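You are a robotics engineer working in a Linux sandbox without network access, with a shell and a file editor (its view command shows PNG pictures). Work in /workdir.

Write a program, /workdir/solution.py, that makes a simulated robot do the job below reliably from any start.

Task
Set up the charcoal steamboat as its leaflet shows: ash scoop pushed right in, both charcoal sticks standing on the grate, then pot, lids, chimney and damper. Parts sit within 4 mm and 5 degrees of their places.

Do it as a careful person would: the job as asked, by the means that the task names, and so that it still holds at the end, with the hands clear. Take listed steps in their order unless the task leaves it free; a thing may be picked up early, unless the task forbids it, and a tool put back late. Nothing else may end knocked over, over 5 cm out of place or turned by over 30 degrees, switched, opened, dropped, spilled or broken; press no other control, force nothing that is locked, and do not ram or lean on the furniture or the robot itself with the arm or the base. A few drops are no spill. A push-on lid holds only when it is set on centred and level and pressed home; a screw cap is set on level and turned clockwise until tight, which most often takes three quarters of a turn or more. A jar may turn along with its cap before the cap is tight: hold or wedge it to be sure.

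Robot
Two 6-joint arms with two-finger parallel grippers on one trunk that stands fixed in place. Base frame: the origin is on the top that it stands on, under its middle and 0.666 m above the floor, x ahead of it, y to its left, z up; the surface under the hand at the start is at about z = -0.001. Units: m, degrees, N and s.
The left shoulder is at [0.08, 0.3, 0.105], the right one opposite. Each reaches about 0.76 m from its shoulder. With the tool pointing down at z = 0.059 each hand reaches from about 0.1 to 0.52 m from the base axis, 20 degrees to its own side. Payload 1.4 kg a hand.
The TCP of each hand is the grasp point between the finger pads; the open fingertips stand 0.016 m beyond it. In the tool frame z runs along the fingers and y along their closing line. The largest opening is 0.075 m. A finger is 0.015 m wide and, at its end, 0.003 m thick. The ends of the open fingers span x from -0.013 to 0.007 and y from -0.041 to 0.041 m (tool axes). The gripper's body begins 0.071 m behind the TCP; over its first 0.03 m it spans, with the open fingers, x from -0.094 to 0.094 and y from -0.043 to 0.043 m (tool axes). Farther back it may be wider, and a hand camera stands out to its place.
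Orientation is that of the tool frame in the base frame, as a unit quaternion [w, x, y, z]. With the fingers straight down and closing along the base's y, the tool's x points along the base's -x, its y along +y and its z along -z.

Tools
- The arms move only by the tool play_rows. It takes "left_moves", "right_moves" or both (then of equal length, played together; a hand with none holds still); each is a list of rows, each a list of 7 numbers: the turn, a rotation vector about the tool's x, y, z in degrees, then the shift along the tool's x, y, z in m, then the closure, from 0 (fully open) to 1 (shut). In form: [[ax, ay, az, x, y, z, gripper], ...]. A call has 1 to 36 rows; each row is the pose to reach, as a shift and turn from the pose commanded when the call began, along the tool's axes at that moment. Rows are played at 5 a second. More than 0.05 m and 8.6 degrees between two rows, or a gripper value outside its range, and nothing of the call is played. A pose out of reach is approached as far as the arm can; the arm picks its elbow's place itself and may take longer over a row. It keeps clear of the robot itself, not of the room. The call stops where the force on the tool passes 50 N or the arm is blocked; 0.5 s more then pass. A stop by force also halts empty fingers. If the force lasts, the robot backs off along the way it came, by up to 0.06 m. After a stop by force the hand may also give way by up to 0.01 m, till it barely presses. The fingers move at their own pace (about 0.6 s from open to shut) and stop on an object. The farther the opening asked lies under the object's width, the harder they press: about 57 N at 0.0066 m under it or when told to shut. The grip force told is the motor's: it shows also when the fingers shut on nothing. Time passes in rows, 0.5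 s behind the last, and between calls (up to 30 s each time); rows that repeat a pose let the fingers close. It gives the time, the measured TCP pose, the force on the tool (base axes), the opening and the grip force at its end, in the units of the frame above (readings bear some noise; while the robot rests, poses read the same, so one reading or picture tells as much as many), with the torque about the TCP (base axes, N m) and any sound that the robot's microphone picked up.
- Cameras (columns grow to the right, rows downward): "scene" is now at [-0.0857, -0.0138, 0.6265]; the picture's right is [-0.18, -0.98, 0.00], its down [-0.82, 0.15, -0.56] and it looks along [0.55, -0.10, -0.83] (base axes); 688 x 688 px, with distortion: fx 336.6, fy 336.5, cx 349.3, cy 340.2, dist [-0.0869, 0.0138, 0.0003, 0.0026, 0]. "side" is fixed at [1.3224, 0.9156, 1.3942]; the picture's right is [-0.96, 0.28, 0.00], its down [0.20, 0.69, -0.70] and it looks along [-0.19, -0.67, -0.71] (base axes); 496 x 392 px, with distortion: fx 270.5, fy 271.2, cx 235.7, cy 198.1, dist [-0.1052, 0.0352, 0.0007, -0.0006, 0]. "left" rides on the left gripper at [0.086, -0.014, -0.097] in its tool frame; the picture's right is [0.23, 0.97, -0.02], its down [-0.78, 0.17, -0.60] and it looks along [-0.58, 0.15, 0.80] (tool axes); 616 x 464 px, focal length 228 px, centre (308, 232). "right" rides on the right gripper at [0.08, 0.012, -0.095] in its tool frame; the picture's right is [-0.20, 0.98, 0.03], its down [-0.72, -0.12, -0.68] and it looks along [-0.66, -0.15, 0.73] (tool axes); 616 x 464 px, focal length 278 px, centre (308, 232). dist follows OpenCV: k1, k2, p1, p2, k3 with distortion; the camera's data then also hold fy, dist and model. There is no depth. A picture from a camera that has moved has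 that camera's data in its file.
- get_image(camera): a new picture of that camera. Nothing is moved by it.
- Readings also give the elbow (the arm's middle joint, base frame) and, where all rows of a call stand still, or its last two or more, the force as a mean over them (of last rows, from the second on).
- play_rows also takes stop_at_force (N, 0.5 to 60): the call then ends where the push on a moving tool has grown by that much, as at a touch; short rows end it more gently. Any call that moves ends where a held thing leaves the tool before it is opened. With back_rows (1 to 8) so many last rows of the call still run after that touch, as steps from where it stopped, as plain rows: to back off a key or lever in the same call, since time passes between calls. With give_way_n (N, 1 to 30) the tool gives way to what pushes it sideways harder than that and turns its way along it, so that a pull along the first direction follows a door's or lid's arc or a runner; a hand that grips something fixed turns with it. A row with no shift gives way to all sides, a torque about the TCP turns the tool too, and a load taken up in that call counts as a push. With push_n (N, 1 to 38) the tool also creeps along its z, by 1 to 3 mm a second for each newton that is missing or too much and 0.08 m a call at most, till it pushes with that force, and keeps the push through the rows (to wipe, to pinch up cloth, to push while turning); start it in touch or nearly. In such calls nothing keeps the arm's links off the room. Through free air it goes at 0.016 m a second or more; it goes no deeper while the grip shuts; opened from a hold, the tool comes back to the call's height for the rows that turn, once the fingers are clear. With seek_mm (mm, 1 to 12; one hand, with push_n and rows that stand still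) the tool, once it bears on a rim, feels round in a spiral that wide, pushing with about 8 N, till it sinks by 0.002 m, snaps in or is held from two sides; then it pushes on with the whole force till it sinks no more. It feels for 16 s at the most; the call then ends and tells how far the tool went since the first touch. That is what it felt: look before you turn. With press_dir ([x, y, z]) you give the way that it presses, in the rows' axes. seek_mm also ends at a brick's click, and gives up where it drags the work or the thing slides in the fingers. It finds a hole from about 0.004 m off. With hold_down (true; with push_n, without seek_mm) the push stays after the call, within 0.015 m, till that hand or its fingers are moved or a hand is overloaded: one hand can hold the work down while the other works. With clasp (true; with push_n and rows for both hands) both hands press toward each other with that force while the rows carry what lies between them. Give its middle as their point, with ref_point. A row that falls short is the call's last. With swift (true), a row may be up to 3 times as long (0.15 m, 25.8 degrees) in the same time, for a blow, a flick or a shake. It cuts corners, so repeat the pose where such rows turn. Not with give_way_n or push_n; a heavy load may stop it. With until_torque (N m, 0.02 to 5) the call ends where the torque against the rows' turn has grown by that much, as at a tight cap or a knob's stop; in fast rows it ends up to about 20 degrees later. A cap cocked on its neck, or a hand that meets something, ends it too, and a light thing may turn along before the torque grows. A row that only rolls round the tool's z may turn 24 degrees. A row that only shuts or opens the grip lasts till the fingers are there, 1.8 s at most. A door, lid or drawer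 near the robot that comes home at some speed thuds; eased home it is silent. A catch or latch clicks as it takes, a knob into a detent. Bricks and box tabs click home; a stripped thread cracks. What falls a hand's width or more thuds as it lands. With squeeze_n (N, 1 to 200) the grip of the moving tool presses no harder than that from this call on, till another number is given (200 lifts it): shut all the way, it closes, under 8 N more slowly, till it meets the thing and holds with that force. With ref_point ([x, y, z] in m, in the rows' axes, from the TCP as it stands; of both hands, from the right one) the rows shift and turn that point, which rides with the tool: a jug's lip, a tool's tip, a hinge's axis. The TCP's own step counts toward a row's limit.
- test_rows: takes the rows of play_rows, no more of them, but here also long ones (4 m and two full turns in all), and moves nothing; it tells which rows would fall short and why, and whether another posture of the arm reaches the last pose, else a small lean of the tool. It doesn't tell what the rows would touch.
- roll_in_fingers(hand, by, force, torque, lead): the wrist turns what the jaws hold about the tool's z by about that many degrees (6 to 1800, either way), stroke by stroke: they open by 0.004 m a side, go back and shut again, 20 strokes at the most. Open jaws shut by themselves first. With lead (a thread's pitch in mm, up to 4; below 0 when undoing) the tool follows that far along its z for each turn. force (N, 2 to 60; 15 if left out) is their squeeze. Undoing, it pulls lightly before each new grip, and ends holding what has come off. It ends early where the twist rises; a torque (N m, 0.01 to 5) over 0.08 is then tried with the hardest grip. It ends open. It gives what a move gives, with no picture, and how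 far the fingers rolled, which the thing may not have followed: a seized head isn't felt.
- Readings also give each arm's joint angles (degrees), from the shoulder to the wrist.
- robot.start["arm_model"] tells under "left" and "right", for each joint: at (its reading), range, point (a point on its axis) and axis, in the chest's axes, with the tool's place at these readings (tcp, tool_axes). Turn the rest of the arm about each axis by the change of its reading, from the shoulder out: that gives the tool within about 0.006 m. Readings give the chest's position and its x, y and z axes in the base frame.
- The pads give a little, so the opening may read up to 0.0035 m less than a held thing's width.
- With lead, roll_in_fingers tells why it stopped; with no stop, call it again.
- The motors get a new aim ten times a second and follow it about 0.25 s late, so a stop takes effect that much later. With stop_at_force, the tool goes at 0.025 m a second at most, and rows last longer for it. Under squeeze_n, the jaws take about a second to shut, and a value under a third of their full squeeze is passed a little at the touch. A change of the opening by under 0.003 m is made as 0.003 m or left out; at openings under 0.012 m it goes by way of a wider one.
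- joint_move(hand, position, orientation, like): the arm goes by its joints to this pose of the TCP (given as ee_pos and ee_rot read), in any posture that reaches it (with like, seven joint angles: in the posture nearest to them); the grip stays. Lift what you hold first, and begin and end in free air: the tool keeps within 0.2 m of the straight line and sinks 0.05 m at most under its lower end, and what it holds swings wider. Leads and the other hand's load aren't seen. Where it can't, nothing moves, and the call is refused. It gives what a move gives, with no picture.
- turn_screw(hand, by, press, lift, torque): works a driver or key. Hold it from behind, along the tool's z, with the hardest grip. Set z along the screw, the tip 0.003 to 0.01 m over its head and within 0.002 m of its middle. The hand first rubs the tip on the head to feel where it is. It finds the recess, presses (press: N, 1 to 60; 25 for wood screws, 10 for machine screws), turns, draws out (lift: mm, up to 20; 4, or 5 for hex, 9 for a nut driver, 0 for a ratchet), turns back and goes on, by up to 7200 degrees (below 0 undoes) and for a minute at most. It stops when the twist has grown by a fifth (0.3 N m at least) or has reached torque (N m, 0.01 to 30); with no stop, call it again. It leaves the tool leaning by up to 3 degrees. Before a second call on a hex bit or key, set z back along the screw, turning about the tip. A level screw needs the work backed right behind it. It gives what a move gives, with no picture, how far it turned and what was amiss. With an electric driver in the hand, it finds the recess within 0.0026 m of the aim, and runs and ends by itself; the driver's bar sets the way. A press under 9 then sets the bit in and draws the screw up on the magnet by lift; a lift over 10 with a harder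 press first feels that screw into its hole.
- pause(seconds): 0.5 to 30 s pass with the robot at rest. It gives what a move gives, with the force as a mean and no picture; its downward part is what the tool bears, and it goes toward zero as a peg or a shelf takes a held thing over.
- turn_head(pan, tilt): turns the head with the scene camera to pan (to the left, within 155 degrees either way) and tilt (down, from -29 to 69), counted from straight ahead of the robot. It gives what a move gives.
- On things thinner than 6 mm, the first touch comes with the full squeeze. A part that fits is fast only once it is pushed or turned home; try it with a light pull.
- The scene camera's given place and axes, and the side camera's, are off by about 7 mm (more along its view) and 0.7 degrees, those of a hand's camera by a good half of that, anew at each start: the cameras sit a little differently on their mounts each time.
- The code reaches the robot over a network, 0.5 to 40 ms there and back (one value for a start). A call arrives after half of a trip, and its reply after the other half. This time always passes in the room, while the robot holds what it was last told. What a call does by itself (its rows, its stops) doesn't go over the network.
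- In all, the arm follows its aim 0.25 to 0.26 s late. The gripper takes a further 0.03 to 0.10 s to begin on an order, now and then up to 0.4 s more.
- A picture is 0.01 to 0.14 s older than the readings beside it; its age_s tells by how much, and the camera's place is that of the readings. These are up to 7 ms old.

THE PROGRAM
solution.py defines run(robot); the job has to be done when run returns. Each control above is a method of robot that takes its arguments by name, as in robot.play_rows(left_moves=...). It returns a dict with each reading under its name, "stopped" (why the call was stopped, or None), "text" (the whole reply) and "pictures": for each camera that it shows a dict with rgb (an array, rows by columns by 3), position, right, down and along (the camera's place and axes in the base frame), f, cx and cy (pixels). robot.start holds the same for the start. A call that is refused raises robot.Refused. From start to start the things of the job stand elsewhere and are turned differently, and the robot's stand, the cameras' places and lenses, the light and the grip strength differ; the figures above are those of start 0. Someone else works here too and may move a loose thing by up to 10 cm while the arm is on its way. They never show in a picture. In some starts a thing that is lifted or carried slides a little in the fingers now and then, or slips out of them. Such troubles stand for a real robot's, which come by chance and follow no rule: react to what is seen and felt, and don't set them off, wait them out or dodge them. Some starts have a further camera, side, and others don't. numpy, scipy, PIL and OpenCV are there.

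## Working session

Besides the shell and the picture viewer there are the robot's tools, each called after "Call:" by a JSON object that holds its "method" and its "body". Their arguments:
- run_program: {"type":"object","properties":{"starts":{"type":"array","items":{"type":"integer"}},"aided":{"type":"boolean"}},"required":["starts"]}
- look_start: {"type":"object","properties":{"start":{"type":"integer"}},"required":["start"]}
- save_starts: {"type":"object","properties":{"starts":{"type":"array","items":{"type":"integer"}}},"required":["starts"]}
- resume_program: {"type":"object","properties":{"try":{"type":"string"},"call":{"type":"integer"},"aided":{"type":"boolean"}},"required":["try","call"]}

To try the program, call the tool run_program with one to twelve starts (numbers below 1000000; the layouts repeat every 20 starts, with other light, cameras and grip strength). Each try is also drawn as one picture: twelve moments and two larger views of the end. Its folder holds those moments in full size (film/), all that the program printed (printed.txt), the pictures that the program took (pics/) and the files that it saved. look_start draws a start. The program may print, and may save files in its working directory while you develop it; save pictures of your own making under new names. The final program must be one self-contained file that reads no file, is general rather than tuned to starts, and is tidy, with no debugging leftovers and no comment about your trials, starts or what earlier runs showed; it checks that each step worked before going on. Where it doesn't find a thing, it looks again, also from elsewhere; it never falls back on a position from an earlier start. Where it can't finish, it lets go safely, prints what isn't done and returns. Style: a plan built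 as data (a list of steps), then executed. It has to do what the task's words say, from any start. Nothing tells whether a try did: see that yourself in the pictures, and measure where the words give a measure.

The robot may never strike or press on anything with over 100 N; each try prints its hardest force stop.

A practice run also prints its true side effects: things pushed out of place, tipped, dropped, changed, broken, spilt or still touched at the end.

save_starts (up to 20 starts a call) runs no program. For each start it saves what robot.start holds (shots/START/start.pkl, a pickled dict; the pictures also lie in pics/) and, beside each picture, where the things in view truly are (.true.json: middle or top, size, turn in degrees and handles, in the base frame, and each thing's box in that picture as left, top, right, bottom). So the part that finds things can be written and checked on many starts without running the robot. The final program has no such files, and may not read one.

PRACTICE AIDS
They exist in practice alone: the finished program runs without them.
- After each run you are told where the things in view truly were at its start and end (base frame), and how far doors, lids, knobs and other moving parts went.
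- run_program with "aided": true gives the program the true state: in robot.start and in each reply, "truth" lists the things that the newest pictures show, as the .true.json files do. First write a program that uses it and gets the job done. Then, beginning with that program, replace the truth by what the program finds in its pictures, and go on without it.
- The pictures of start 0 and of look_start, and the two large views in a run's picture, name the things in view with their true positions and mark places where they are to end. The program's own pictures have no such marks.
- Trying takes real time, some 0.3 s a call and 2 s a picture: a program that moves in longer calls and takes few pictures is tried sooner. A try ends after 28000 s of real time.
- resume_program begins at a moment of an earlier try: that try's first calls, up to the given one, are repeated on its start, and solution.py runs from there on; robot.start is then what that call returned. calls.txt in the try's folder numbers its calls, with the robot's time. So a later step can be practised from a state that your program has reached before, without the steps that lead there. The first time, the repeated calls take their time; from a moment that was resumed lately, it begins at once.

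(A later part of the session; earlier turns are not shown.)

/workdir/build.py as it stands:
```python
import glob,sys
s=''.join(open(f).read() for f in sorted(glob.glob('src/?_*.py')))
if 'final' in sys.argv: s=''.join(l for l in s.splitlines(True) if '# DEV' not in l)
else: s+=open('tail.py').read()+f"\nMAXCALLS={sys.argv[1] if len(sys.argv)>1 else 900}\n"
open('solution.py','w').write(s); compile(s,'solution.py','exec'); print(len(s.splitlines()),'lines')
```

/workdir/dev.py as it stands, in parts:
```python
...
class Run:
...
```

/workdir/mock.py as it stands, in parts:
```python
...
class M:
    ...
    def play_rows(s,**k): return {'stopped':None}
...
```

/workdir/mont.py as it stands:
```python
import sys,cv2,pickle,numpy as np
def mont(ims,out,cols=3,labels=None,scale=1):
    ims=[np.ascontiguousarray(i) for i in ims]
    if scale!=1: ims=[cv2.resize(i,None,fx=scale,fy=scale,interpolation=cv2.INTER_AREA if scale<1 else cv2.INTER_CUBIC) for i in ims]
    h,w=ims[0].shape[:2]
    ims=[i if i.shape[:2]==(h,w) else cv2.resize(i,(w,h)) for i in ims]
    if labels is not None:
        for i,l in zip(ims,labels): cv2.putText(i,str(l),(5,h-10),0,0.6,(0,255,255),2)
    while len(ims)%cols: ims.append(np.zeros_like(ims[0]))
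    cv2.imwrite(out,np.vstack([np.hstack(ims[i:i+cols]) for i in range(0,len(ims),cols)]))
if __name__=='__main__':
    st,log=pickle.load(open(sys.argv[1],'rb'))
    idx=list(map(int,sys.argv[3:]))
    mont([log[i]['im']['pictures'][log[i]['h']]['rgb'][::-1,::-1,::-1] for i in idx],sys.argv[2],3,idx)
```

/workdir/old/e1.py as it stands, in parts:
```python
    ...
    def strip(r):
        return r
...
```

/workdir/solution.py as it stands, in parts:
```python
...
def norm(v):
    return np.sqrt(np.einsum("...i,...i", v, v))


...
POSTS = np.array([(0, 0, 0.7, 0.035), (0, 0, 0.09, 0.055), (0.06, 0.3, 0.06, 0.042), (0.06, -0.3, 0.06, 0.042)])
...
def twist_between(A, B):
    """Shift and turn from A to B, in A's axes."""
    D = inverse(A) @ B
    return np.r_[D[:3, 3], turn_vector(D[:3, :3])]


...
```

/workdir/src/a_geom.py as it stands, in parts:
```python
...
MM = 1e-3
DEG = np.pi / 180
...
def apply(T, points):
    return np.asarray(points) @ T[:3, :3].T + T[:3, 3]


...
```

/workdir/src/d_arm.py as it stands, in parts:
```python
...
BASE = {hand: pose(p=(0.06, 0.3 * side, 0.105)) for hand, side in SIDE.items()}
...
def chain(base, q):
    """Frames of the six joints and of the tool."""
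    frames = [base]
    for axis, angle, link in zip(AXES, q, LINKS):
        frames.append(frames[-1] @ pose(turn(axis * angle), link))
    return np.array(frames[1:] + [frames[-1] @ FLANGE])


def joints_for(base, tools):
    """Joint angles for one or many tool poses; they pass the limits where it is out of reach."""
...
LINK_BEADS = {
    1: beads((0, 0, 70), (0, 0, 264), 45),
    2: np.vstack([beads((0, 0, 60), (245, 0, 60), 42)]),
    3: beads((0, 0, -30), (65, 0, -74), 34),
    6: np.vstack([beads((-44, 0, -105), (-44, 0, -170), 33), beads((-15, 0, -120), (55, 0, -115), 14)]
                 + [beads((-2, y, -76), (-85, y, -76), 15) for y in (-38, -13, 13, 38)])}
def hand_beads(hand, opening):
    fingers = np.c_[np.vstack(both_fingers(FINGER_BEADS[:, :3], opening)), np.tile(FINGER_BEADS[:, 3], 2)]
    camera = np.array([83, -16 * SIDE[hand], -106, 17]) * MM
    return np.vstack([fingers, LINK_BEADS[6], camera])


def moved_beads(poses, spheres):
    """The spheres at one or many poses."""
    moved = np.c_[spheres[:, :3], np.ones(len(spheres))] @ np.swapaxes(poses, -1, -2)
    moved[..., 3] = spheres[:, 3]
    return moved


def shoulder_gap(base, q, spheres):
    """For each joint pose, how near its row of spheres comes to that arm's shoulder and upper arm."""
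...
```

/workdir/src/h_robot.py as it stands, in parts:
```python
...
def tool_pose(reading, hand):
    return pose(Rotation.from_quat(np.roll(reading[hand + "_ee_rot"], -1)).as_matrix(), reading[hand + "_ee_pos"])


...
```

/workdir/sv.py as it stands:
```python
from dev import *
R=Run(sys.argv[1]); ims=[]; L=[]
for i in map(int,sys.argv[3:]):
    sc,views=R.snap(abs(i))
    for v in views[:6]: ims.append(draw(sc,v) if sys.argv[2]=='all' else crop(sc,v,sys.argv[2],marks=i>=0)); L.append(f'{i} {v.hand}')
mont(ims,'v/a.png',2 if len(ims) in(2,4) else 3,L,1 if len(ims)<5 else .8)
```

Call:
{"method": "run_program", "body": {"starts": [20,21,22,23], "aided": true}}

```text
start 20: the program ran to its end; ended at 422 s after 304 calls; force stops 0; side effects: the hand isn't clear of boat damper; picture: runs/010_start20/film.png
truly, at the start (base frame, m): ash scoop middle [0.269, -0.216, 0.022], turned 79.0 degrees; fire grate middle [0.273, 0.08, 0.03], turned -53.0 degrees; charcoal stick middle [0.209, 0.199, 0.029], turned -32.0 degrees; charcoal stick middle [0.223, 0.254, 0.029], turned 128.0 degrees; steamboat pot middle [0.429, 0.127, 0.058], turned 64.0 degrees; half lid middle [0.423, -0.338, 0.021], turned 150.0 degrees; half lid middle [0.264, -0.363, 0.021], turned -88.0 degrees; chimney middle [0.484, -0.158, 0.042], turned 32.0 degrees; damper middle [0.471, -0.089, 0.025], turned 153.0 degrees; staff t-shirt middle [0.323, 0.432, 0.04], its own corners (two of the hem, then the upper outer ends) [[0.231, 0.425, 0.003], [0.333, 0.45, 0.001], [0.242, 0.309, 0.01], [0.257, 0.491, 0.0]], the middle of its top edge [0.428, 0.397, 0.004], 12% lying open; food tin middle [0.561, 0.398, 0.055], turned -12.0 degrees; steamboat board middle [0.358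, -0.08, 0.005], turned -91.0 degrees; steamboat stand middle [0.307, -0.079, 0.042], turned -91.0 degrees; steamboat leaflet middle [0.627, -0.106, 0.113], turned -92.0 degrees; vacuum flask middle [0.064, -0.526, 0.126], turned 125.0 degrees
truly, at the end (base frame, m): ash scoop middle [0.269, -0.079, 0.032], turned -92.0 degrees; charcoal stick middle [0.306, -0.059, 0.072], turned -152.0 degrees; charcoal stick middle [0.305, -0.099, 0.072], turned -33.0 degrees; steamboat pot middle [0.305, -0.079, 0.115], turned 89.0 degrees; half lid middle [0.309, -0.032, 0.132], turned 177.0 degrees; half lid middle [0.303, -0.124, 0.132], turned -2.0 degrees; chimney middle [0.305, -0.078, 0.177], turned -2.0 degrees; damper middle [0.305, -0.077, 0.217], turned 119.0 degrees; steamboat stand middle [0.307, -0.079, 0.042], turned -91.0 degrees; steamboat board middle [0.358, -0.08, 0.005], turned -91.0 degrees; steamboat leaflet middle [0.627, -0.106, 0.113], turned -92.0 degrees; staff t-shirt middle [0.323, 0.432, 0.04], its own corners (two of the hem, then the upper outer ends) [[0.231, 0.425, 0.003], [0.333, 0.45, 0.001], [0.242, 0.309, 0.01], [0.257, 0.491, 0.0]], the middle of its top edge [0.428, 0.397, 0.004], 12% lying open
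The steamboat is set up.
667 s real, 76 s cpu

start 21: the program ran to its end; ended at 420 s after 296 calls; force stops 0; side effects: the hand isn't clear of boat damper; picture: runs/010_start21/film.png
truly, at the start (base frame, m): ash scoop middle [0.291, -0.119, 0.021], turned 103.0 degrees; fire grate middle [0.232, 0.189, 0.03], turned 110.0 degrees; charcoal stick middle [0.23, 0.264, 0.029], turned -22.0 degrees; charcoal stick middle [0.218, 0.316, 0.029], turned 147.0 degrees; steamboat pot middle [0.408, 0.241, 0.063], turned -37.0 degrees; half lid middle [0.493, -0.329, 0.02], turned 25.0 degrees; half lid middle [0.325, -0.26, 0.02], turned 94.0 degrees; chimney middle [0.486, -0.205, 0.044], turned -95.0 degrees; damper middle [0.46, 0.022, 0.025], turned -178.0 degrees; staff t-shirt middle [0.275, 0.554, 0.04], its own corners (two of the hem, then the upper outer ends) [[0.179, 0.54, -0.002], [0.284, 0.574, -0.004], [0.202, 0.417, 0.007], [0.2, 0.611, -0.005]], the middle of its top edge [0.39, 0.529, -0.001], 12% lying open; steamboat stand middle [0.308, 0.01, 0.044], turned -86.0 degrees; steamboat board middle [0.363, 0.014, 0.001], turned -86.0 degrees; steamboat leaflet middle [0.645, 0.024, 0.127], turned -87.0 degrees
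truly, at the end (base frame, m): ash scoop middle [0.268, 0.007, 0.032], turned -86.0 degrees; fire grate middle [0.308, 0.01, 0.076], turned 94.0 degrees; charcoal stick middle [0.308, -0.01, 0.08], turned -147.0 degrees; charcoal stick middle [0.306, 0.031, 0.08], turned -27.0 degrees; steamboat pot middle [0.309, 0.01, 0.13], turned -87.0 degrees; half lid middle [0.311, -0.038, 0.149], turned 2.0 degrees; half lid middle [0.306, 0.061, 0.149], turned -177.0 degrees; chimney middle [0.309, 0.01, 0.202], turned -3.0 degrees; damper middle [0.31, 0.009, 0.249], turned -146.0 degrees; steamboat stand middle [0.308, 0.01, 0.044], turned -86.0 degrees; steamboat board middle [0.363, 0.014, 0.001], turned -86.0 degrees; steamboat leaflet middle [0.645, 0.024, 0.127], turned -87.0 degrees
The steamboat is set up.
677 s real, 74 s cpu

start 22: the program ran to its end; ended at 154 s after 105 calls; force stops 0; side effects: none; picture: runs/010_start22/film.png
truly, at the start (base frame, m): ash scoop middle [0.239, -0.136, 0.023], turned -132.0 degrees; fire grate middle [0.27, 0.118, 0.032], turned -5.0 degrees; charcoal stick middle [0.25, 0.219, 0.03], turned 161.0 degrees; charcoal stick middle [0.278, 0.278, 0.03], turned 99.0 degrees; steamboat pot middle [0.414, 0.183, 0.062], turned 57.0 degrees; half lid middle [0.382, -0.252, 0.022], turned 97.0 degrees; half lid middle [0.268, -0.3, 0.022], turned 79.0 degrees; chimney middle [0.424, -0.109, 0.044], turned 127.0 degrees; damper middle [0.442, -0.016, 0.026], turned 76.0 degrees; oyster sauce bottle middle [0.561, 0.386, 0.124], turned -150.0 degrees; staff t-shirt middle [0.344, 0.465, 0.038], its own corners (two of the hem, then the upper outer ends) [[0.256, 0.467, 0.002], [0.355, 0.481, 0.0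], [0.256, 0.355, 0.01], [0.286, 0.527, -0.001]], the middle of its top edge [0.442, 0.423, 0.003], 12% lying open; steamboat board middle [0.333, -0.03, 0.004], turned -97.0 degrees; steamboat leaflet middle [0.584, -0.059, 0.125], turned -97.0 degrees; steamboat stand middle [0.284, -0.024, 0.045], turned -97.0 degrees
truly, at the end (base frame, m): ash scoop middle [0.239, -0.136, 0.023], turned -132.0 degrees; fire grate middle [0.27, 0.118, 0.032], turned -5.0 degrees; charcoal stick middle [0.25, 0.219, 0.03], turned 161.0 degrees; charcoal stick middle [0.278, 0.278, 0.03], turned 99.0 degrees; steamboat pot middle [0.414, 0.183, 0.062], turned 57.0 degrees; half lid middle [0.382, -0.252, 0.022], turned 97.0 degrees; half lid middle [0.268, -0.3, 0.022], turned 79.0 degrees; chimney middle [0.424, -0.109, 0.044], turned 127.0 degrees; damper middle [0.442, -0.016, 0.026], turned 76.0 degrees; steamboat stand middle [0.284, -0.024, 0.045], turned -97.0 degrees; steamboat board middle [0.333, -0.03, 0.004], turned -97.0 degrees; steamboat leaflet middle [0.584, -0.059, 0.125], turned -97.0 degrees; staff t-shirt middle [0.344, 0.465, 0.038], its own corners (two of the hem, then the upper outer ends) [[0.256, 0.467, 0.002], [0.355, 0.481, 0.0], [0.256, 0.355, 0.01], [0.286, 0.527, -0.001]], the middle of its top edge [0.442, 0.423, 0.003], 12% lying open; oyster sauce bottle middle [0.561, 0.386, 0.124], turned -150.0 degrees
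Trying again, as the fingers don't get down to the scoop.
Trying again, as the fingers don't get down to the scoop.
Trying again, as the fingers don't get down to the scoop.
Trying again, as the fingers don't get down to the scoop.
Trying again, as the fingers don't get down to the scoop.
Trying again, as the right arm was stopped on its way.
Trying again, as the right arm was stopped on its way.
Trying again, as the right arm was stopped on its way.
Stopping, as all attempts failed.
Not done: the ash scoop pushed into the stand; the grate in the stand; one charcoal stick standing on the grate; the other charcoal stick standing on the grate; the pot on the stand; one half lid on the pot; the other half lid on the pot; the chimney on the pot; the damper in the chimney.
188 s real, 27 s cpu

start 23: the program ran to its end; ended at 668 s after 304 calls; force stops 0; side effects: none; picture: runs/010_start23/film.png
truly, at the start (base frame, m): ash scoop middle [0.244, 0.002, 0.02], turned 88.0 degrees; fire grate middle [0.236, 0.297, 0.03], turned 41.0 degrees; charcoal stick middle [0.192, 0.357, 0.028], turned 27.0 degrees; charcoal stick middle [0.202, 0.409, 0.028], turned -78.0 degrees; steamboat pot middle [0.402, 0.319, 0.061], turned -113.0 degrees; half lid middle [0.391, -0.109, 0.02], turned 102.0 degrees; half lid middle [0.283, -0.126, 0.02], turned 87.0 degrees; chimney middle [0.442, 0.03, 0.043], turned 127.0 degrees; damper middle [0.428, 0.109, 0.024], turned -103.0 degrees; steamboat board middle [0.334, 0.123, 0.001], turned -92.0 degrees; steamboat stand middle [0.281, 0.125, 0.043], turned -92.0 degrees; steamboat leaflet middle [0.608, 0.119, 0.118], turned -92.0 degrees; staff t-shirt middle [0.3, 0.64, 0.038], its own corners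 (two of the hem, then the upper outer ends) [[0.208, 0.635, -0.001], [0.31, 0.658, -0.003], [0.219, 0.517, 0.007], [0.234, 0.7, -0.004]], the middle of its top edge [0.406, 0.606, 0.0], 12% lying open
truly, at the end (base frame, m): ash scoop middle [0.242, 0.125, 0.027], turned -90.0 degrees; fire grate middle [0.236, 0.297, 0.03], turned 41.0 degrees; charcoal stick middle [0.192, 0.357, 0.028], turned 27.0 degrees; charcoal stick middle [0.202, 0.409, 0.028], turned -78.0 degrees; steamboat pot middle [0.402, 0.319, 0.061], turned -113.0 degrees; half lid middle [0.391, -0.109, 0.02], turned 102.0 degrees; half lid middle [0.283, -0.126, 0.02], turned 87.0 degrees; chimney middle [0.442, 0.03, 0.043], turned 127.0 degrees; damper middle [0.451, 0.109, 0.024], turned -107.0 degrees; steamboat stand middle [0.349, 0.121, 0.043], turned -89.0 degrees; steamboat board middle [0.334, 0.123, 0.001], turned -92.0 degrees; steamboat leaflet middle [0.608, 0.119, 0.118], turned -92.0 degrees
Trying again, as the scoop isn't where it was.
Trying again, as the scoop is nowhere to be seen.
Trying again, as the scoop is nowhere to be seen.
Trying again, as the scoop is nowhere to be seen.
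Trying again, as the scoop is nowhere to be seen.
Trying again, as the scoop is nowhere to be seen.
Trying again, as the scoop is nowhere to be seen.
Stopping, as all attempts failed.
Not done: the ash scoop pushed into the stand; the grate in the stand; one charcoal stick standing on the grate; the other charcoal stick standing on the grate; the pot on the stand; one half lid on the pot; the other half lid on the pot; the chimney on the pot; the damper in the chimney.
799 s real, 98 s cpu
```

```bash
cd /workdir; head -60 runs/010_start22/notes.txt | cut -c1-200; echo; head -90 runs/010_start23/notes.txt | cut -c1-170
```

```text
[24 57s]   look 0 l r boar:9/9 stan:9/8 pot:8/9 fid:9/9 sid:-/9 grat:9/- scoo:2/8 chim:9/9 damp:9/7 ftic:9/- stic:9/-
[24 57s] MOVE scoop right cost 1.9 to [254.6 -20.5  11.1] tilt 45.0 width 20.0
[27 81s]   look 2 r boar:9 stan:9 pot:5 fid:9 sid:6 grat:9 scoo:7 chim:9 damp:4 ftic:7 stic:6
[29 83s]   glide right [ 1.2  3.9 -5.4] left [1.3 1.1 0.7] 0.4
[30 84s]   glide right [  1.3   1.1 -29.3] left [  1.1   1.4 -19.5] 0.2
[31 85s]   look 4 r boar:9 stan:8 pot:4 fid:8 sid:6 grat:7 scoo:6 chim:9 damp:5 ftic:8 stic:7
[32 86s]   glide right [  1.8   0.4 -19.2] left [  1.4   0.2 -17.8] 0.4
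[33 87s]   look 6 r boar:9 stan:8 pot:4 fid:8 sid:7 grat:8 scoo:6 chim:9 damp:5 ftic:8 stic:6
[34 88s]   glide right [  1.   -0.3 -18. ] left [  0.9  -0.1 -17.7] 0.3
[35 89s]   look 8 r boar:9 stan:8 pot:4 fid:8 sid:8 grat:8 scoo:6 chim:9 damp:5 ftic:8 stic:6
[35 89s] TROUBLE the fingers don't get down to the scoop
[37 92s]   glide right [ 0.  0. 40.] left [ -7.2 -12.    2.5] 0.6
[37 92s] MOVE scoop right cost 1.9 to [254.7 -20.3  11.3] tilt 45.1 width 20.0
[40 96s]   look 10 r boar:9 stan:9 pot:6 fid:8 sid:6 grat:8 scoo:7 chim:9 damp:5 ftic:7 stic:7
[42 98s]   glide right [  0.5   0.7 -10.8] left [ 2.6  4.4 -0.6] 0.9
[43 99s]   glide right [  2.6   4.4 -30.6] left [  3.6   6.5 -19.3] 0.3
[44 100s]   look 12 r boar:9 stan:8 pot:5 fid:8 sid:7 grat:8 scoo:6 chim:9 damp:5 ftic:8 stic:7
[45 101s]   glide right [  3.5   6.9 -19.2] left [  4.    6.9 -18.9] 0.4
[46 102s]   look 14 r boar:9 stan:8 pot:5 fid:8 sid:7 grat:8 scoo:6 chim:9 damp:5 ftic:8 stic:7
[47 103s]   glide right [  3.7   7.2 -18.8] left [  3.8   7.2 -18.9] 0.5
[48 104s]   look 16 r boar:9 stan:8 pot:5 fid:8 sid:7 grat:8 scoo:6 chim:9 damp:5 ftic:8 stic:6
[48 104s] TROUBLE the fingers don't get down to the scoop
[50 107s]   glide right [ 0.  0. 40.] left [-15.  -22.6  11.1] 0.6
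[50 107s] MOVE scoop right cost 1.9 to [254.6 -20.3  11.3] tilt 40.1 width 20.0
[53 114s]   look 18 r boar:9 stan:9 pot:7 fid:9 sid:6 grat:9 scoo:7 chim:9 damp:5 ftic:7 stic:6
[55 116s]   glide right [-3.  -1.8 -8.5] left [ 2.4  3.3 -3.1] 0.3
[56 118s]   glide right [  2.4   3.3 -33.1] left [12.5 16.8 -8.7] 0.6
[57 120s]   look 20 r boar:9 stan:9 pot:5 fid:8 sid:7 grat:7 scoo:6 chim:9 damp:0 ftic:8 stic:7
[58 121s]   glide right [12.3 16.9 -8.7] left [11.5 15.9 -7.8] 0.5
[59 122s]   look 22 r boar:9 stan:8 pot:4 fid:8 sid:7 grat:7 scoo:6 chim:9 damp:2 ftic:8 stic:7
[60 123s]   glide right [11.7 15.6 -8.3] left [11.3 15.6 -8.1] 0.3
[61 124s]   look 24 r boar:9 stan:8 pot:4 fid:8 sid:7 grat:7 scoo:6 chim:9 damp:2 ftic:8 stic:6
[61 124s] TROUBLE the fingers don't get down to the scoop
[63 127s]   glide right [ 0.  0. 40.] left [-18.1 -26.   18.6] 0.2
[63 127s] MOVE scoop right cost 1.9 to [255.  -20.3  11.4] tilt 45.1 width 20.0
[66 134s]   look 26 r boar:9 stan:9 pot:7 fid:8 grat:8 scoo:7 chim:9 damp:5 ftic:8 stic:7
[68 137s]   glide right [ -6.   -8.5 -16.3] left [ 4.3  7.1 -8.2] 0.3
[69 138s]   glide right [  4.3   7.1 -38.2] left [  9.4  14.6 -28.6] 0.2
[70 139s]   look 28 r boar:8 stan:7 pot:6 fid:9 sid:7 grat:8 scoo:6 chim:9 damp:5 ftic:8 stic:7
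[71 140s]   glide right [  9.8  14.5 -28.6] left [ 10.3  14.9 -28.2] 0.5
[72 142s]   look 30 r boar:9 stan:7 pot:5 fid:9 sid:7 grat:8 scoo:7 chim:9 damp:5 ftic:8 stic:7
[73 143s]   glide right [ 10.2  15.  -27.8] left [ 10.5  15.2 -27.8] 0.6
[74 144s]   look 32 r boar:9 stan:8 pot:5 fid:9 sid:7 grat:8 scoo:6 chim:9 damp:5 ftic:8 stic:7
[74 144s] TROUBLE the fingers don't get down to the scoop
[76 147s]   glide right [ 0.  0. 40.] left [-19.2 -30.8  38.9] 0.6
[76 147s] MOVE scoop right cost 1.9 to [255.2 -20.2  11.3] tilt 45.1 width 20.0
[80 152s]   look 34 r boar:9 stan:8 pot:7 fid:8 grat:8 scoo:7 chim:9 damp:5 ftic:7 stic:7
[82 154s]   glide right [ -7.3  -9.3 -11.2] left [ 1.8  4.5 -6. ] 0.3
[83 155s]   glide right [  1.8   4.5 -36. ] left [  8.3  14.  -31.6] 0.4
[84 157s]   look 36 r boar:9 stan:8 pot:6 fid:9 sid:7 grat:7 scoo:7 chim:9 damp:5 ftic:8 stic:6
[85 158s]   glide right [  7.9  14.  -31.6] left [  8.5  14.  -31.9] 0.2
[86 158s]   look 38 r boar:9 stan:8 pot:5 fid:9 sid:7 grat:8 scoo:7 chim:9 damp:5 ftic:8 stic:7
[87 159s]   glide right [  8.2  14.4 -31.7] left [  8.3  14.3 -31.8] 0.2
[88 160s]   look 40 r boar:9 stan:7 pot:5 fid:9 sid:7 grat:8 scoo:7 chim:9 damp:5 ftic:8 stic:7
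[88 160s] TROUBLE the fingers don't get down to the scoop
[90 163s]   glide right [ 0.  0. 40.] left [-17.7 -30.7  51. ] 1.2
[90 164s] MOVE scoop right cost 1.9 to [255.1 -20.3  11.4] tilt 45.1 width 20.0
[93 168s] TROUBLE the right arm was stopped on its way
[95 171s]   glide right [ 0.  0. 40.] left [-16.1 -27.3  32.2] 0.7
[95 171s] MOVE scoop right cost 1.9 to [255.1 -20.3  11.4] tilt 45.1 width 20.0

[24 55s]   look 0 l r boar:9/9 stan:9/8 pot:7/- fid:9/5 sid:9/5 grat:9/- scoo:8/7 chim:9/9 damp:8/6
[24 55s] MOVE scoop right cost 1.7 to [248.3 129.1  11.8] tilt -0.1 width 16.0
[27 81s]   look 2 r boar:8 stan:4 fid:8 sid:9 scoo:9 chim:9
[29 83s]   glide right [-2.5  1.5 -9.2] left [-0.3  0.5 -0.4] 0.5
[30 85s]   glide right [ -0.3   0.5 -30.4] left [ 0.4  0.1 -1.4] 0.4
[31 86s]   look 4 r boar:8 stan:7 fid:8 sid:9 scoo:9
[32 87s]   glide right [ 1.2  0.5 -1.4] left [ 0.9  0.2 -0.2] 0.5
[33 87s]   look 6 r boar:7 stan:7 fid:8 sid:9 scoo:9
[34 89s]   glide right [ 2.1 -0.4 -0. ] left [-0.1 -0.9  0.7] 0.5
[35 89s]   look 8 r boar:8 stan:7 fid:8 sid:8 scoo:9
[36 92s] opening 15.7 for 16.0
[37 94s]   glide right [ 0.  0. 40.] left [-0.5 -1.6  1.6] 0.1
[38 96s]   look 10 r boar:8 stan:4 fid:8 sid:9 scoo*:9 damp:5
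[42 113s]   look 12 l r boar:9/9 stan:9/8 pot:8/- fid:5/- sid:8/- grat:-/9 scoo*:2/7 chim:9/- damp:8/- stic:-/8
[43 120s]   glide right [ -8.8   4.  -43.3] left [ 8.  -1.   4.9] 2.4
[45 121s]   look 14 l r boar:9/9 stan:8/6 pot:8/- fid:8/- sid:9/- scoo*:-/3 chim:9/- damp:8/-
[45 121s] held part badly seen
[45 121s] line up [-10.1   0.9  -7.9] 3.0
[46 124s]   glide right [ 9.6 -0.2  5.6] left [ 1.3 -1.   1.9] 0.8
[48 125s]   look 16 l r boar:9/9 stan:8/7 pot:8/- fid:8/- sid:8/- scoo*:0/5 chim:8/- damp:8/-
[48 125s] line up [-1.4  1.2 -3.4] 1.0
[49 128s]   glide right [ 1.3 -0.7  2.8] left [ 0.1 -0.4  1.4] 0.6
[51 129s]   look 18 l r boar:9/9 stan:7/7 pot:8/- fid:8/- sid:8/- scoo*:0/5 chim:8/- damp:8/-
[51 129s] line up [ 0.6  0.7 -2.9] 0.7
[52 134s]   glide right [18.4 -0.9  2.9] left [14.  -0.5  3.7] 3.4
[54 135s]   look 20 l r boar:9/9 stan:7/8 pot:8/- fid:8/- sid:8/- scoo*:0/5 chim:8/- damp:8/-
[54 135s] line up [-16.5   0.6  -7. ] 3.4
[55 141s]   glide right [15.9 -0.5  4.2] left [12.3  0.2  1.9] 4.0
[57 143s]   look 22 l r boar:9/9 stan:6/1 pot:8/- fid:8/- sid:8/- scoo*:1/4 chim:8/- damp:8/-
[57 143s] line up [-14.8   0.5  -5.4] 3.9
[58 148s]   glide right [14.  -0.1  2.3] left [-5.1 -0.3 -3.5] 1.2
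[60 150s]   look 24 l r boar:9/9 stan:1/0 pot:8/- fid:8/- sid:8/- grat:-/9 scoo*:0/4 chim:7/- damp:8/-
[60 150s] held part badly seen
[60 150s] line up [5.8 0.4 4.4] 1.3
[61 157s]   glide right [36.2 -1.7 -3.9] left [-7.5  3.2 -3.2] 2.3
[63 159s]   look 26 l r boar:7/9 stan:0/0 pot:8/- sid:8/- grat:-/9 scoo*:0/3 chim:4/- damp:0/- stic:-/8
[63 159s] held part badly seen
[63 159s] line up [ 9.2 -3.6  4.8] 2.6
[64 164s]   glide right [-8.9  2.9 -2.9] left [-7.5  1.9 -0.5] 2.3
[66 165s]   look 28 l r boar:7/9 stan:0/0 pot:8/- sid:9/- grat:-/9 scoo*:0/3 chim:4/- damp:0/- stic:-/8
[66 165s] held part badly seen
[66 165s] line up [ 9.2 -2.4  1.8] 2.4
[67 170s]   glide right [-8.9  1.7 -0. ] left [-6.7 -1.4 -0.7] 1.9
[69 172s]   look 30 l r boar:7/9 stan:0/0 pot:8/- sid:9/- grat:-/9 scoo*:0/3 chim:4/- damp:0/- stic:-/8
[69 172s] held part badly seen
[69 172s] line up [9.2 1.2 1.4] 2.0
[70 176s]   glide right [ 3.9 -1.6 -1.3] left [ 3.1 -0.2 -1.4] 0.3
[72 178s]   look 32 l r boar:7/9 stan:0/0 pot:7/- sid:8/- grat:-/9 scoo*:0/3 chim:4/- damp:0/- stic:-/8
[72 178s] held part badly seen
[72 178s] sits? scoop [-2.5  1.   1.3] 0.5
[74 183s]   glide right [ 0.   0.  39.3] left [ 0.6 -0.8  0.8] 0.2
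[76 184s]   look 34 l r boar:7/9 stan:0/0 pot:8/- sid:8/- grat:-/10 scoo:-/6 chim:4/- damp:0/- stic:-/9
[76 184s] sits? scoop [-3.2  0.1 -3.1] 5.6
[76 184s] MOVE scoop left cost 2.2 to [249.3 128.8  11.8] tilt 30.0 width 16.0
[80 195s]   look 36 l boar:9 stan:1 pot:7 fid:9 sid:9 grat:9 scoo:4
[82 198s]   glide left [ -2.1  -2.  -11.2] left [ 0.1 -0.7 -0.2] 0.4
[83 199s]   glide left [  0.1  -0.7 -30.2] left [ 0.2  0.1 -0.4] 0.2
[84 200s]   look 38 l boar:9 stan:0 pot:6 fid:9 sid:9 grat:9 scoo:3 chim:6
[84 200s] TROUBLE the scoop isn't where it was
[86 204s]   glide left [ 0.  0. 40.] left [-0.2  1.5  0.9] 0.3
[89 209s]   look 40 l boar:9 stan:0 pot:7 fid:8 sid:9 grat:9 chim:6
[91 214s]   look 42 r boar:9 stan:0 pot:8 fid:7 grat:9 chim:8 stic:8
[93 218s]   look 44 l boar:9 stan:0 fid:8 sid:8 grat:9 chim:7 damp:0
[95 221s]   look 46 r boar:7 stan:0 pot:8 fid:8 grat:9 chim:8 damp:0 ftic:6 stic:8
[97 229s]   look 48 l boar:9 stan:0 pot:8 grat:9 damp:0
[99 232s]   look 50 r boar:8 stan:0 pot:8 fid:8 grat:9 chim:8 damp:0 stic:8
[101 240s]   look 53 l boar:9 stan:0 pot:8 grat:9 damp:1 ftic:9 stic:9
[103 243s]   look 55 r boar:9 stan:0 pot:7 grat:9 ftic:9 stic:9
[105 250s]   look 57 l boar:8 pot:7 ftic:9
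[107 253s]   look 59 r boar:9 stan:0 pot:9 grat:9 ftic:8
[109 260s]   look 61 l boar:7 stan:0 pot:8 fid:9 sid:9 grat:9 chim:8
[111 263s]   look 63 r boar:9 stan:0 pot:7 fid:5 sid:7 damp:0 stic:7
[113 268s]   look 65 l boar:9 stan:0 pot:6 fid:8 sid:9 chim:8 damp:0
[115 273s]   look 67 r boar:9 stan:0 pot:4 fid:9 sid:9 chim:7 damp:0
[117 279s]   look 69 l boar:8 stan:0 fid:9 sid:9 grat:8
[119 286s]   look 71 r boar:7 stan:0 pot:6 fid:8 sid:8 chim:6 damp:0
[121 289s]   look 73 l boar:9 fid:8 sid:9 chim:10
[123 293s]   look 75 r boar:9 stan:0 pot:5 fid:9 sid:4
[123 296s] TROUBLE the scoop is nowhere to be seen
[125 304s]   look 78 l boar:9 stan:0 pot:7 grat:10 ftic:9 stic:9
[127 308s]   look 80 r boar:6 stan:0 pot:7 grat:9 ftic:4 stic:9
[129 315s]   look 82 l boar:9 pot:5 grat:9 ftic:9 stic:9
[131 317s]   look 84 r boar:7 stan:0 pot:8 grat:9 ftic:7 stic:9
[133 324s]   look 86 l boar:8 stan:0 pot:8 grat:10 ftic:9 stic:10
[135 326s]   look 88 r boar:6 stan:0 pot:7 grat:9 ftic:3 stic:9
[137 331s]   look 91 l boar:9 stan:0 pot:7 grat:9 damp:1 ftic:9 stic:9
[139 334s]   look 93 r boar:9 stan:0 pot:7 grat:9 ftic:9 stic:9
[141 340s]   look 95 l boar:8 pot:7 ftic:9
[143 346s]   look 97 r boar:7 stan:0 pot:8 grat:9 ftic:9 stic:9
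[145 356s]   look 99 l boar:9 stan:0 pot:8 grat:9 chim:9 ftic:7 stic:8
```

View /workdir/runs/010_start23/film.png

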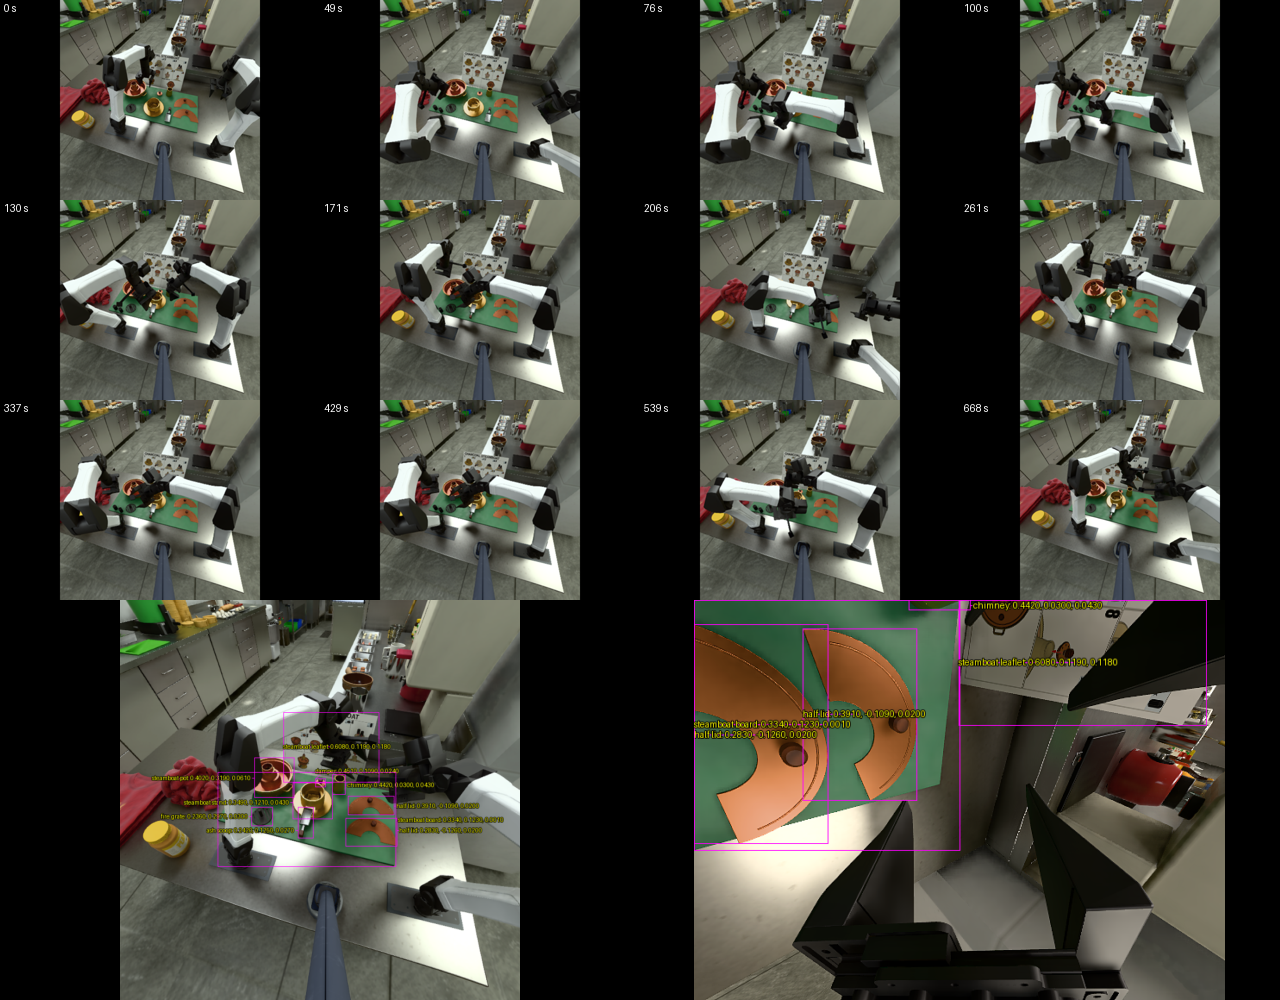

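```bash
cd /workdir && cat > rt.py <<'EOF'
from dev import *
R=Run(sys.argv[1])
for i in map(int,sys.argv[2:]):
    n,k,r=R.log[i-1]
    h='left' if 'left_moves' in k else 'right'
    t=[l for l in r['text'].splitlines() if not l.split(':')[0] in r and l.strip()]
    print(i,n,len(k.get(h+'_moves',[])),'t',r.get('clock'),'F',r.get(h+'_ft_force'),'q',r.get(h+'_joint angles'),' | '.join(t)[:330])
EOF
python rt.py 22 29 30 32 37; python rt.py 23 39 40 43 46 49 52 55 58 61; python sv.py 23 all 12 14 20
```

```text
29 play_rows 5 t 55.4 F [1.3, 0.4, 2.4] q [54.9, -38.6, 0.0, 152.6, 23.2, 92.8, 5.0] 
30 play_rows 9 t 56.8 F [-0.1, -0.4, 2.4] q [54.8, -38.1, 0.0, 154.8, 20.4, 92.8, 5.2] 
32 play_rows 7 t 58.0 F [-0.8, 0.3, 2.5] q [54.8, -37.9, 0.0, 155.0, 20.0, 92.8, 5.2] 
37 play_rows 9 t 63.3 F [-1.0, -2.1, -2.1] q [54.9, -36.0, 0.0, 146.0, 26.6, 92.9, 5.3] 
39 play_rows 36 t 75.5 F [-0.6, -2.8, -0.3] q [83.4, 35.5, 0.0, 61.4, 79.2, 88.5, -83.3] 
40 play_rows 5 t 77.1 F [0.6, -0.6, 4.9] q [86.7, 36.4, 0.0, 65.0, 78.4, 91.2, -94.0] 
43 play_rows 9 t 80.3 F [-0.8, -4.4, -1.4] q [86.6, 38.2, 0.0, 72.1, 70.2, 85.3, -95.9] 
46 play_rows 5 t 82.3 F [0.4, 4.5, 0.1] q [86.4, 38.2, 0.0, 71.7, 70.2, 87.8, -95.5] 
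49 play_rows 4 t 84.1 F [1.0, 3.2, -1.6] q [86.3, 38.1, 0.0, 71.7, 70.2, 88.4, -95.2] 
52 play_rows 6 t 86.3 F [-5.5, 2.7, -2.3] q [84.5, 38.2, 0.0, 71.5, 70.4, 85.3, -96.4] 
55 play_rows 6 t 88.5 F [-9.7, -1.2, -2.8] q [83.8, 37.9, 0.0, 71.5, 70.6, 84.9, -97.4] 
58 play_rows 6 t 90.7 F [-7.5, -0.3, -0.7] q [83.3, 37.9, 0.0, 71.1, 70.5, 90.2, -97.3] 
61 play_rows 8 t 93.6 F [-4.8, 0.1, 0.5] q [77.9, 38.8, 0.0, 70.2, 70.6, 91.4, -102.4] 
```

View /workdir/v/a.png

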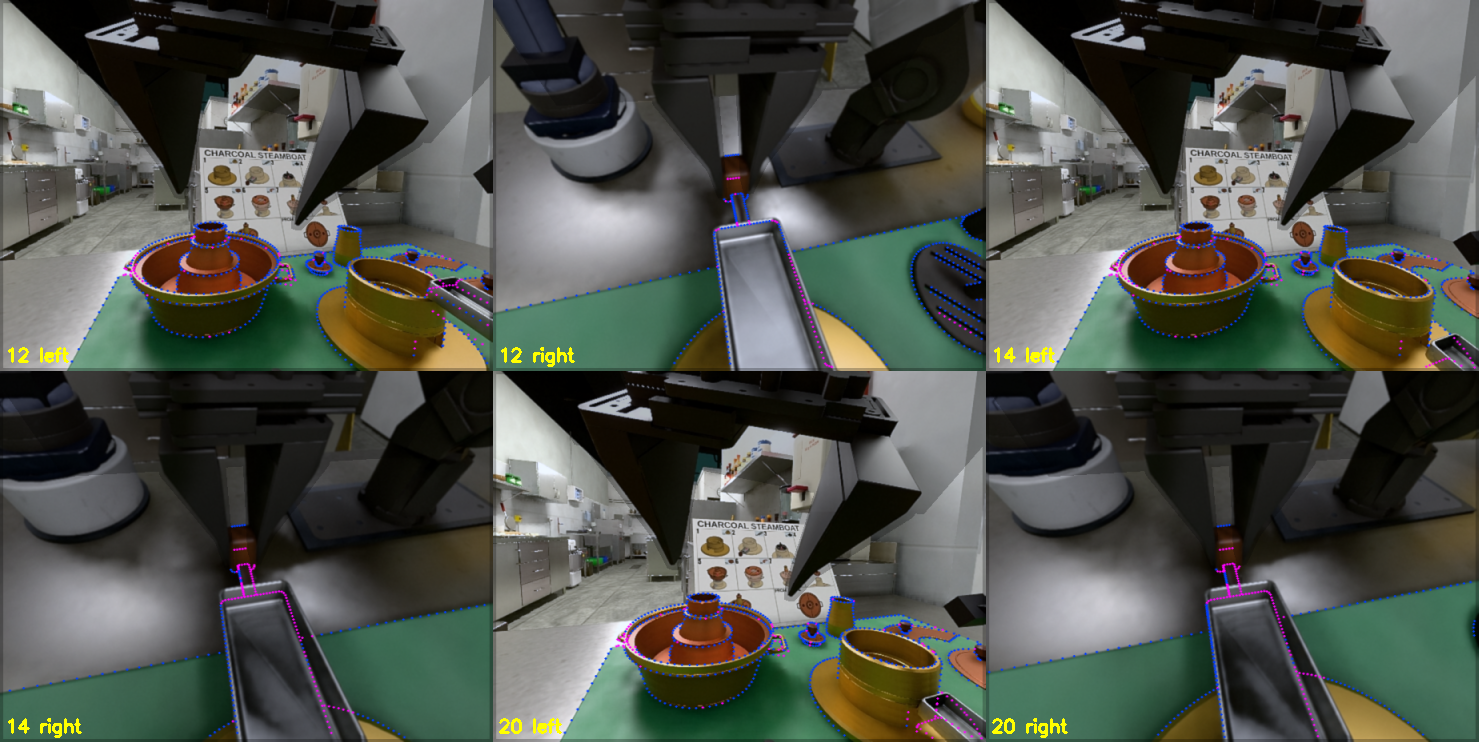

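```bash
cd /workdir && python - <<'EOF'
from dev import *
R=Run(22)
print(R.log[29][2]['text'][:1200]); print(R.log[29][2].keys())
print(R.log[28][2]['text'][:200])
EOF
python sv.py 22 all 4
```

```text
clock: 56.8
left_ee_pos: [0.2157, 0.1345, 0.0965]
left_ee_rot: [0.054, 0.011, 0.968, -0.243]
left_ft_force: [2.1, -0.8, 0.8]
left_moment: [0.02, 0.02, -0.01]
left_opening: 0.075
left_gripper_force: 0.1
left_joint angles: [25.4, -20.1, 0.0, 132.0, 49.6, 67.5, 27.8]
left_elbow: [-0.004, 0.33, 0.3531]
right_ee_pos: [0.1986, -0.1109, 0.0505]
right_ee_rot: [0.328, -0.382, 0.848, 0.163]
right_ft_force: [-0.1, -0.4, 2.4]
right_moment: [-0.05, 0.04, 0.0]
right_opening: 0.0317
right_gripper_force: 0.0
right_joint angles: [54.8, -38.1, 0.0, 154.8, 20.4, 92.8, 5.2]
right_elbow: [-0.0219, -0.4171, 0.3129]
right hand out of reach, approached as far as the arm can: row 4 (row 4: the arm would meet the robot's body; short by 0.006 m and 0.0 degrees)
right joints allow a turn about the tool's z of: [120.0, -130.0]
chest position: [0.0, -0.0, 0.1049]
chest axes: [[1.0, 0.0, 0.0], [0.0, 1.0, 0.0], [0.0, 0.0, 1.0]]
head pan, tilt: [-0.9, 49.6]
dict_keys(['stopped', 'text', 'clock', 'left_ee_pos', 'left_ee_rot', 'left_ft_force', 'left_moment', 'left_opening', 'left_gripper_force', 'left_joint angles', 'left_elbow', 'right_ee_pos', 'right_ee_rot', 'right_ft_force', 'right_moment', 'right_opening', 'right_gripper_force', 'right_joint angles', 'right_elbow', 'right hand out of reach, approached as far as the arm can', "right joints allow a turn about the tool's z of", 'chest position', 'chest axes', 'head pan, tilt', 'truth', 'pictures'])
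clock: 55.4
left_ee_pos: [0.2157, 0.1345, 0.0965]
left_ee_rot: [0.054, 0.011, 0.968, -0.243]
left_ft_force: [1.1, -1.6, 2.3]
left_moment: [0.03, 0.0, 0.02]
left_opening: 0.075
left_gripper_force: 0.1
```

```bash
cd /workdir && ls runs/010_start22/film; python - <<'EOF'
import cv2,glob
f=sorted(glob.glob('/workdir/runs/010_start22/film/*'))
a=cv2.imread(f[4]); print(a.shape); b=cv2.imread('/workdir/v/a.png')
a=cv2.resize(a[150:600,250:688],None,fx=1.5,fy=1.5); b=b[:464,:616]
import numpy as np
o=np.zeros((max(a.shape[0],b.shape[0]),a.shape[1]+b.shape[1],3),np.uint8); o[:a.shape[0],:a.shape[1]]=a; o[:b.shape[0],a.shape[1]:]=b
cv2.imwrite('/workdir/v/b.png',o)
EOF
```

```text
00_0s.png
01_18s.png
02_47s.png
03_58s.png
04_69s.png
05_82s.png
06_89s.png
07_102s.png
08_116s.png
09_129s.png
10_146s.png
11_154s.png
(400, 640, 3)
```

View /workdir/v/b.png

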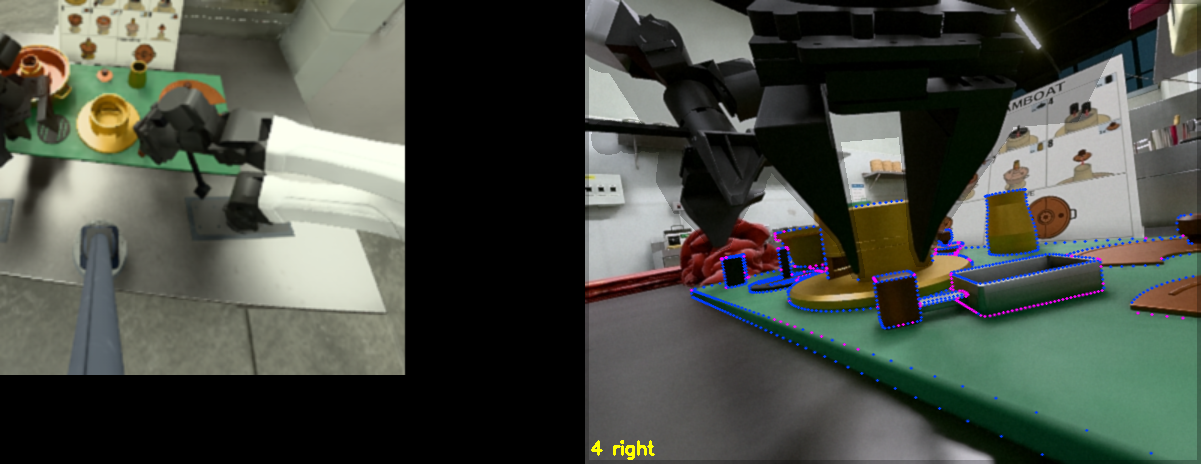

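```bash
cd /workdir && cat t11.py | head -40; head -c 1500 runs/008_start38/printed.txt; python - <<'EOF'
from dev import *
R=Run(22)
for i in (29,33,46,59,72):
    r=R.log[i][2]; T=tool_pose(r,'right'); q=joints_for(BASE['right'],T); F=chain(BASE['right'],q)
    cam=apply(T,hand_beads('right',.03)[-1,:3])
    sp=np.vstack([moved_beads(F[6],hand_beads('right',.03)),moved_beads(F[3],LINK_BEADS[3])])
    print(q/DEG,'cam',(cam-BASE['right'][:3,3]*[1,1,0])/MM,'sh',shoulder_gap(BASE['right'],q[None],sp[None])/MM,[v for k,v in r.items() if 'out of' in k])
EOF
```

```text
from dev import *
np.set_printoptions(precision=1)
R=Run(20)
for hi,h in enumerate(HANDS):
    C=readpose(R.start,h); M=R.snaps[0][2]; E=[]
    for i,(n,k,r) in enumerate(R.log):
        if n=='play_rows' and h+'_moves' in k:
            m=np.array(k[h+'_moves'][-1]); C0=C; C=C@pose(turn(m[:3]*DEG),m[3:6]); e=(readpose(r,h)-C)[:3,3]*1e3
            later=next((x[2] for x in R.log[i+1:] if x[0]=='play_rows'),None)
            if h=='left' and 205<i<246 or h=='right' and 83<i<112: print(h[0],i,len(k[h+'_moves']),(C-C0)[:3,3]*1e3,'err',e,r[h+'_ft_force'],r['text'][:150] if r['text']!='taken' else '')
            if i<214 or h=='right': E.append(np.r_[e,norm(m[3:6])*1e3])
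    E=np.array(E); s=E[1:,3]<6; print(E[:,:3].std(0),E[:,:3].mean(0),[round(np.corrcoef(E[1:,j][s],E[:-1,j][s])[0,1],2) for j in range(3)],[round(np.corrcoef(E[1:,j][~s],E[:-1,j][~s])[0,1],2) for j in range(3)])
[ 54.77 -38.09  64.8  -69.63  -2.79  -5.17] cam [39.83 98.73 71.9 ] sh [38.93] ["row 4 (row 4: the arm would meet the robot's body; short by 0.006 m and 0.0 degrees)"]
[ 54.68 -37.83  64.97 -70.06  -2.73  -5.11] cam [40.33 99.03 70.8 ] sh [39.8] ["row 2 (row 2: the arm would meet the robot's body; short by 0.004 m and 0.0 degrees)"]
[ 54.   -40.55  65.48 -67.74  -1.86  -4.43] cam [36.95 91.34 72.49] sh [31.3] ["row 2 (row 2: the arm would meet the robot's body; short by 0.003 m and 0.0 degrees)"]
[ 53.38 -38.93  65.06 -64.6   -0.83  -4.3 ] cam [31.56 83.73 72.96] sh [22.39] ["row 3 (row 3: the arm would meet the robot's body; short by 0.004 m and 0.0 degrees)"]
[ 53.84 -45.51  65.18 -63.23  -1.58  -3.94] cam [31.27 81.79 79.75] sh [18.25] ["row 3 (row 3: the arm would meet the robot's body; short by 0.005 m and 0.0 degrees)"]
```

```bash
cd /workdir && python build.py final >/dev/null && cat >> solution.py <<'EOF'


def run(robot):
    import pickle, time
    rng = np.random.default_rng(1); out = []; t0 = time.time()
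    robot.play_rows(right_moves=[[0,0,0,0,-0.03*k,-0.01*k,0] for k in range(1,8)])
    start = tool_pose(robot.start, "left")
    while len(out) < 1200 and time.time() - t0 < 480:
        q = rng.uniform([-110, -70, -50, -150, -50, -110], [60, 70, 80, -4, 50, 110]) * DEG
        F = chain(BASE["left"], q); sp = moved_beads(F[6], hand_beads("left", .075))
        if (sp[:, 2] - sp[:, 3]).min() < 0.003 or F[6][2, 3] > 0.35 or F[6][2, 2] > -0.2 or F[6][0, 3] < 0.1: continue
        posts = (np.maximum(norm(sp[:, None, :2] - POSTS[:, :2]) - POSTS[:, 3], sp[:, 2:3] - POSTS[:, 2]).min(1) - sp[:, 3]).min()
        gap = min(posts, shoulder_gap(BASE["left"], q[None], sp[None])[0])
        if gap < -0.012 or (gap > 0.04 and q[2] < 55 * DEG and rng.random() < 0.95): continue
        t = twist_between(start, F[6])
        r = robot.test_rows(left_moves=[np.r_[t[3:] / DEG, t[:3], 0].tolist()])
        out.append((q, r["text"]))
    pickle.dump(out, open("probe.pkl", "wb")); print(len(out), time.time() - t0, list(r)[:8])
EOF
```

```text
Traceback (most recent call last):
  File "/workdir/build.py", line 5, in <module>
    open('solution.py','w').write(s); compile(s,'solution.py','exec'); print(len(s.splitlines()),'lines')
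                                      ~~~~~~~^^^^^^^^^^^^^^^^^^^^^^^^
  File "solution.py", line 1454
    def fetch(self, move):
IndentationError: expected an indented block after 'if' statement on line 1450
```

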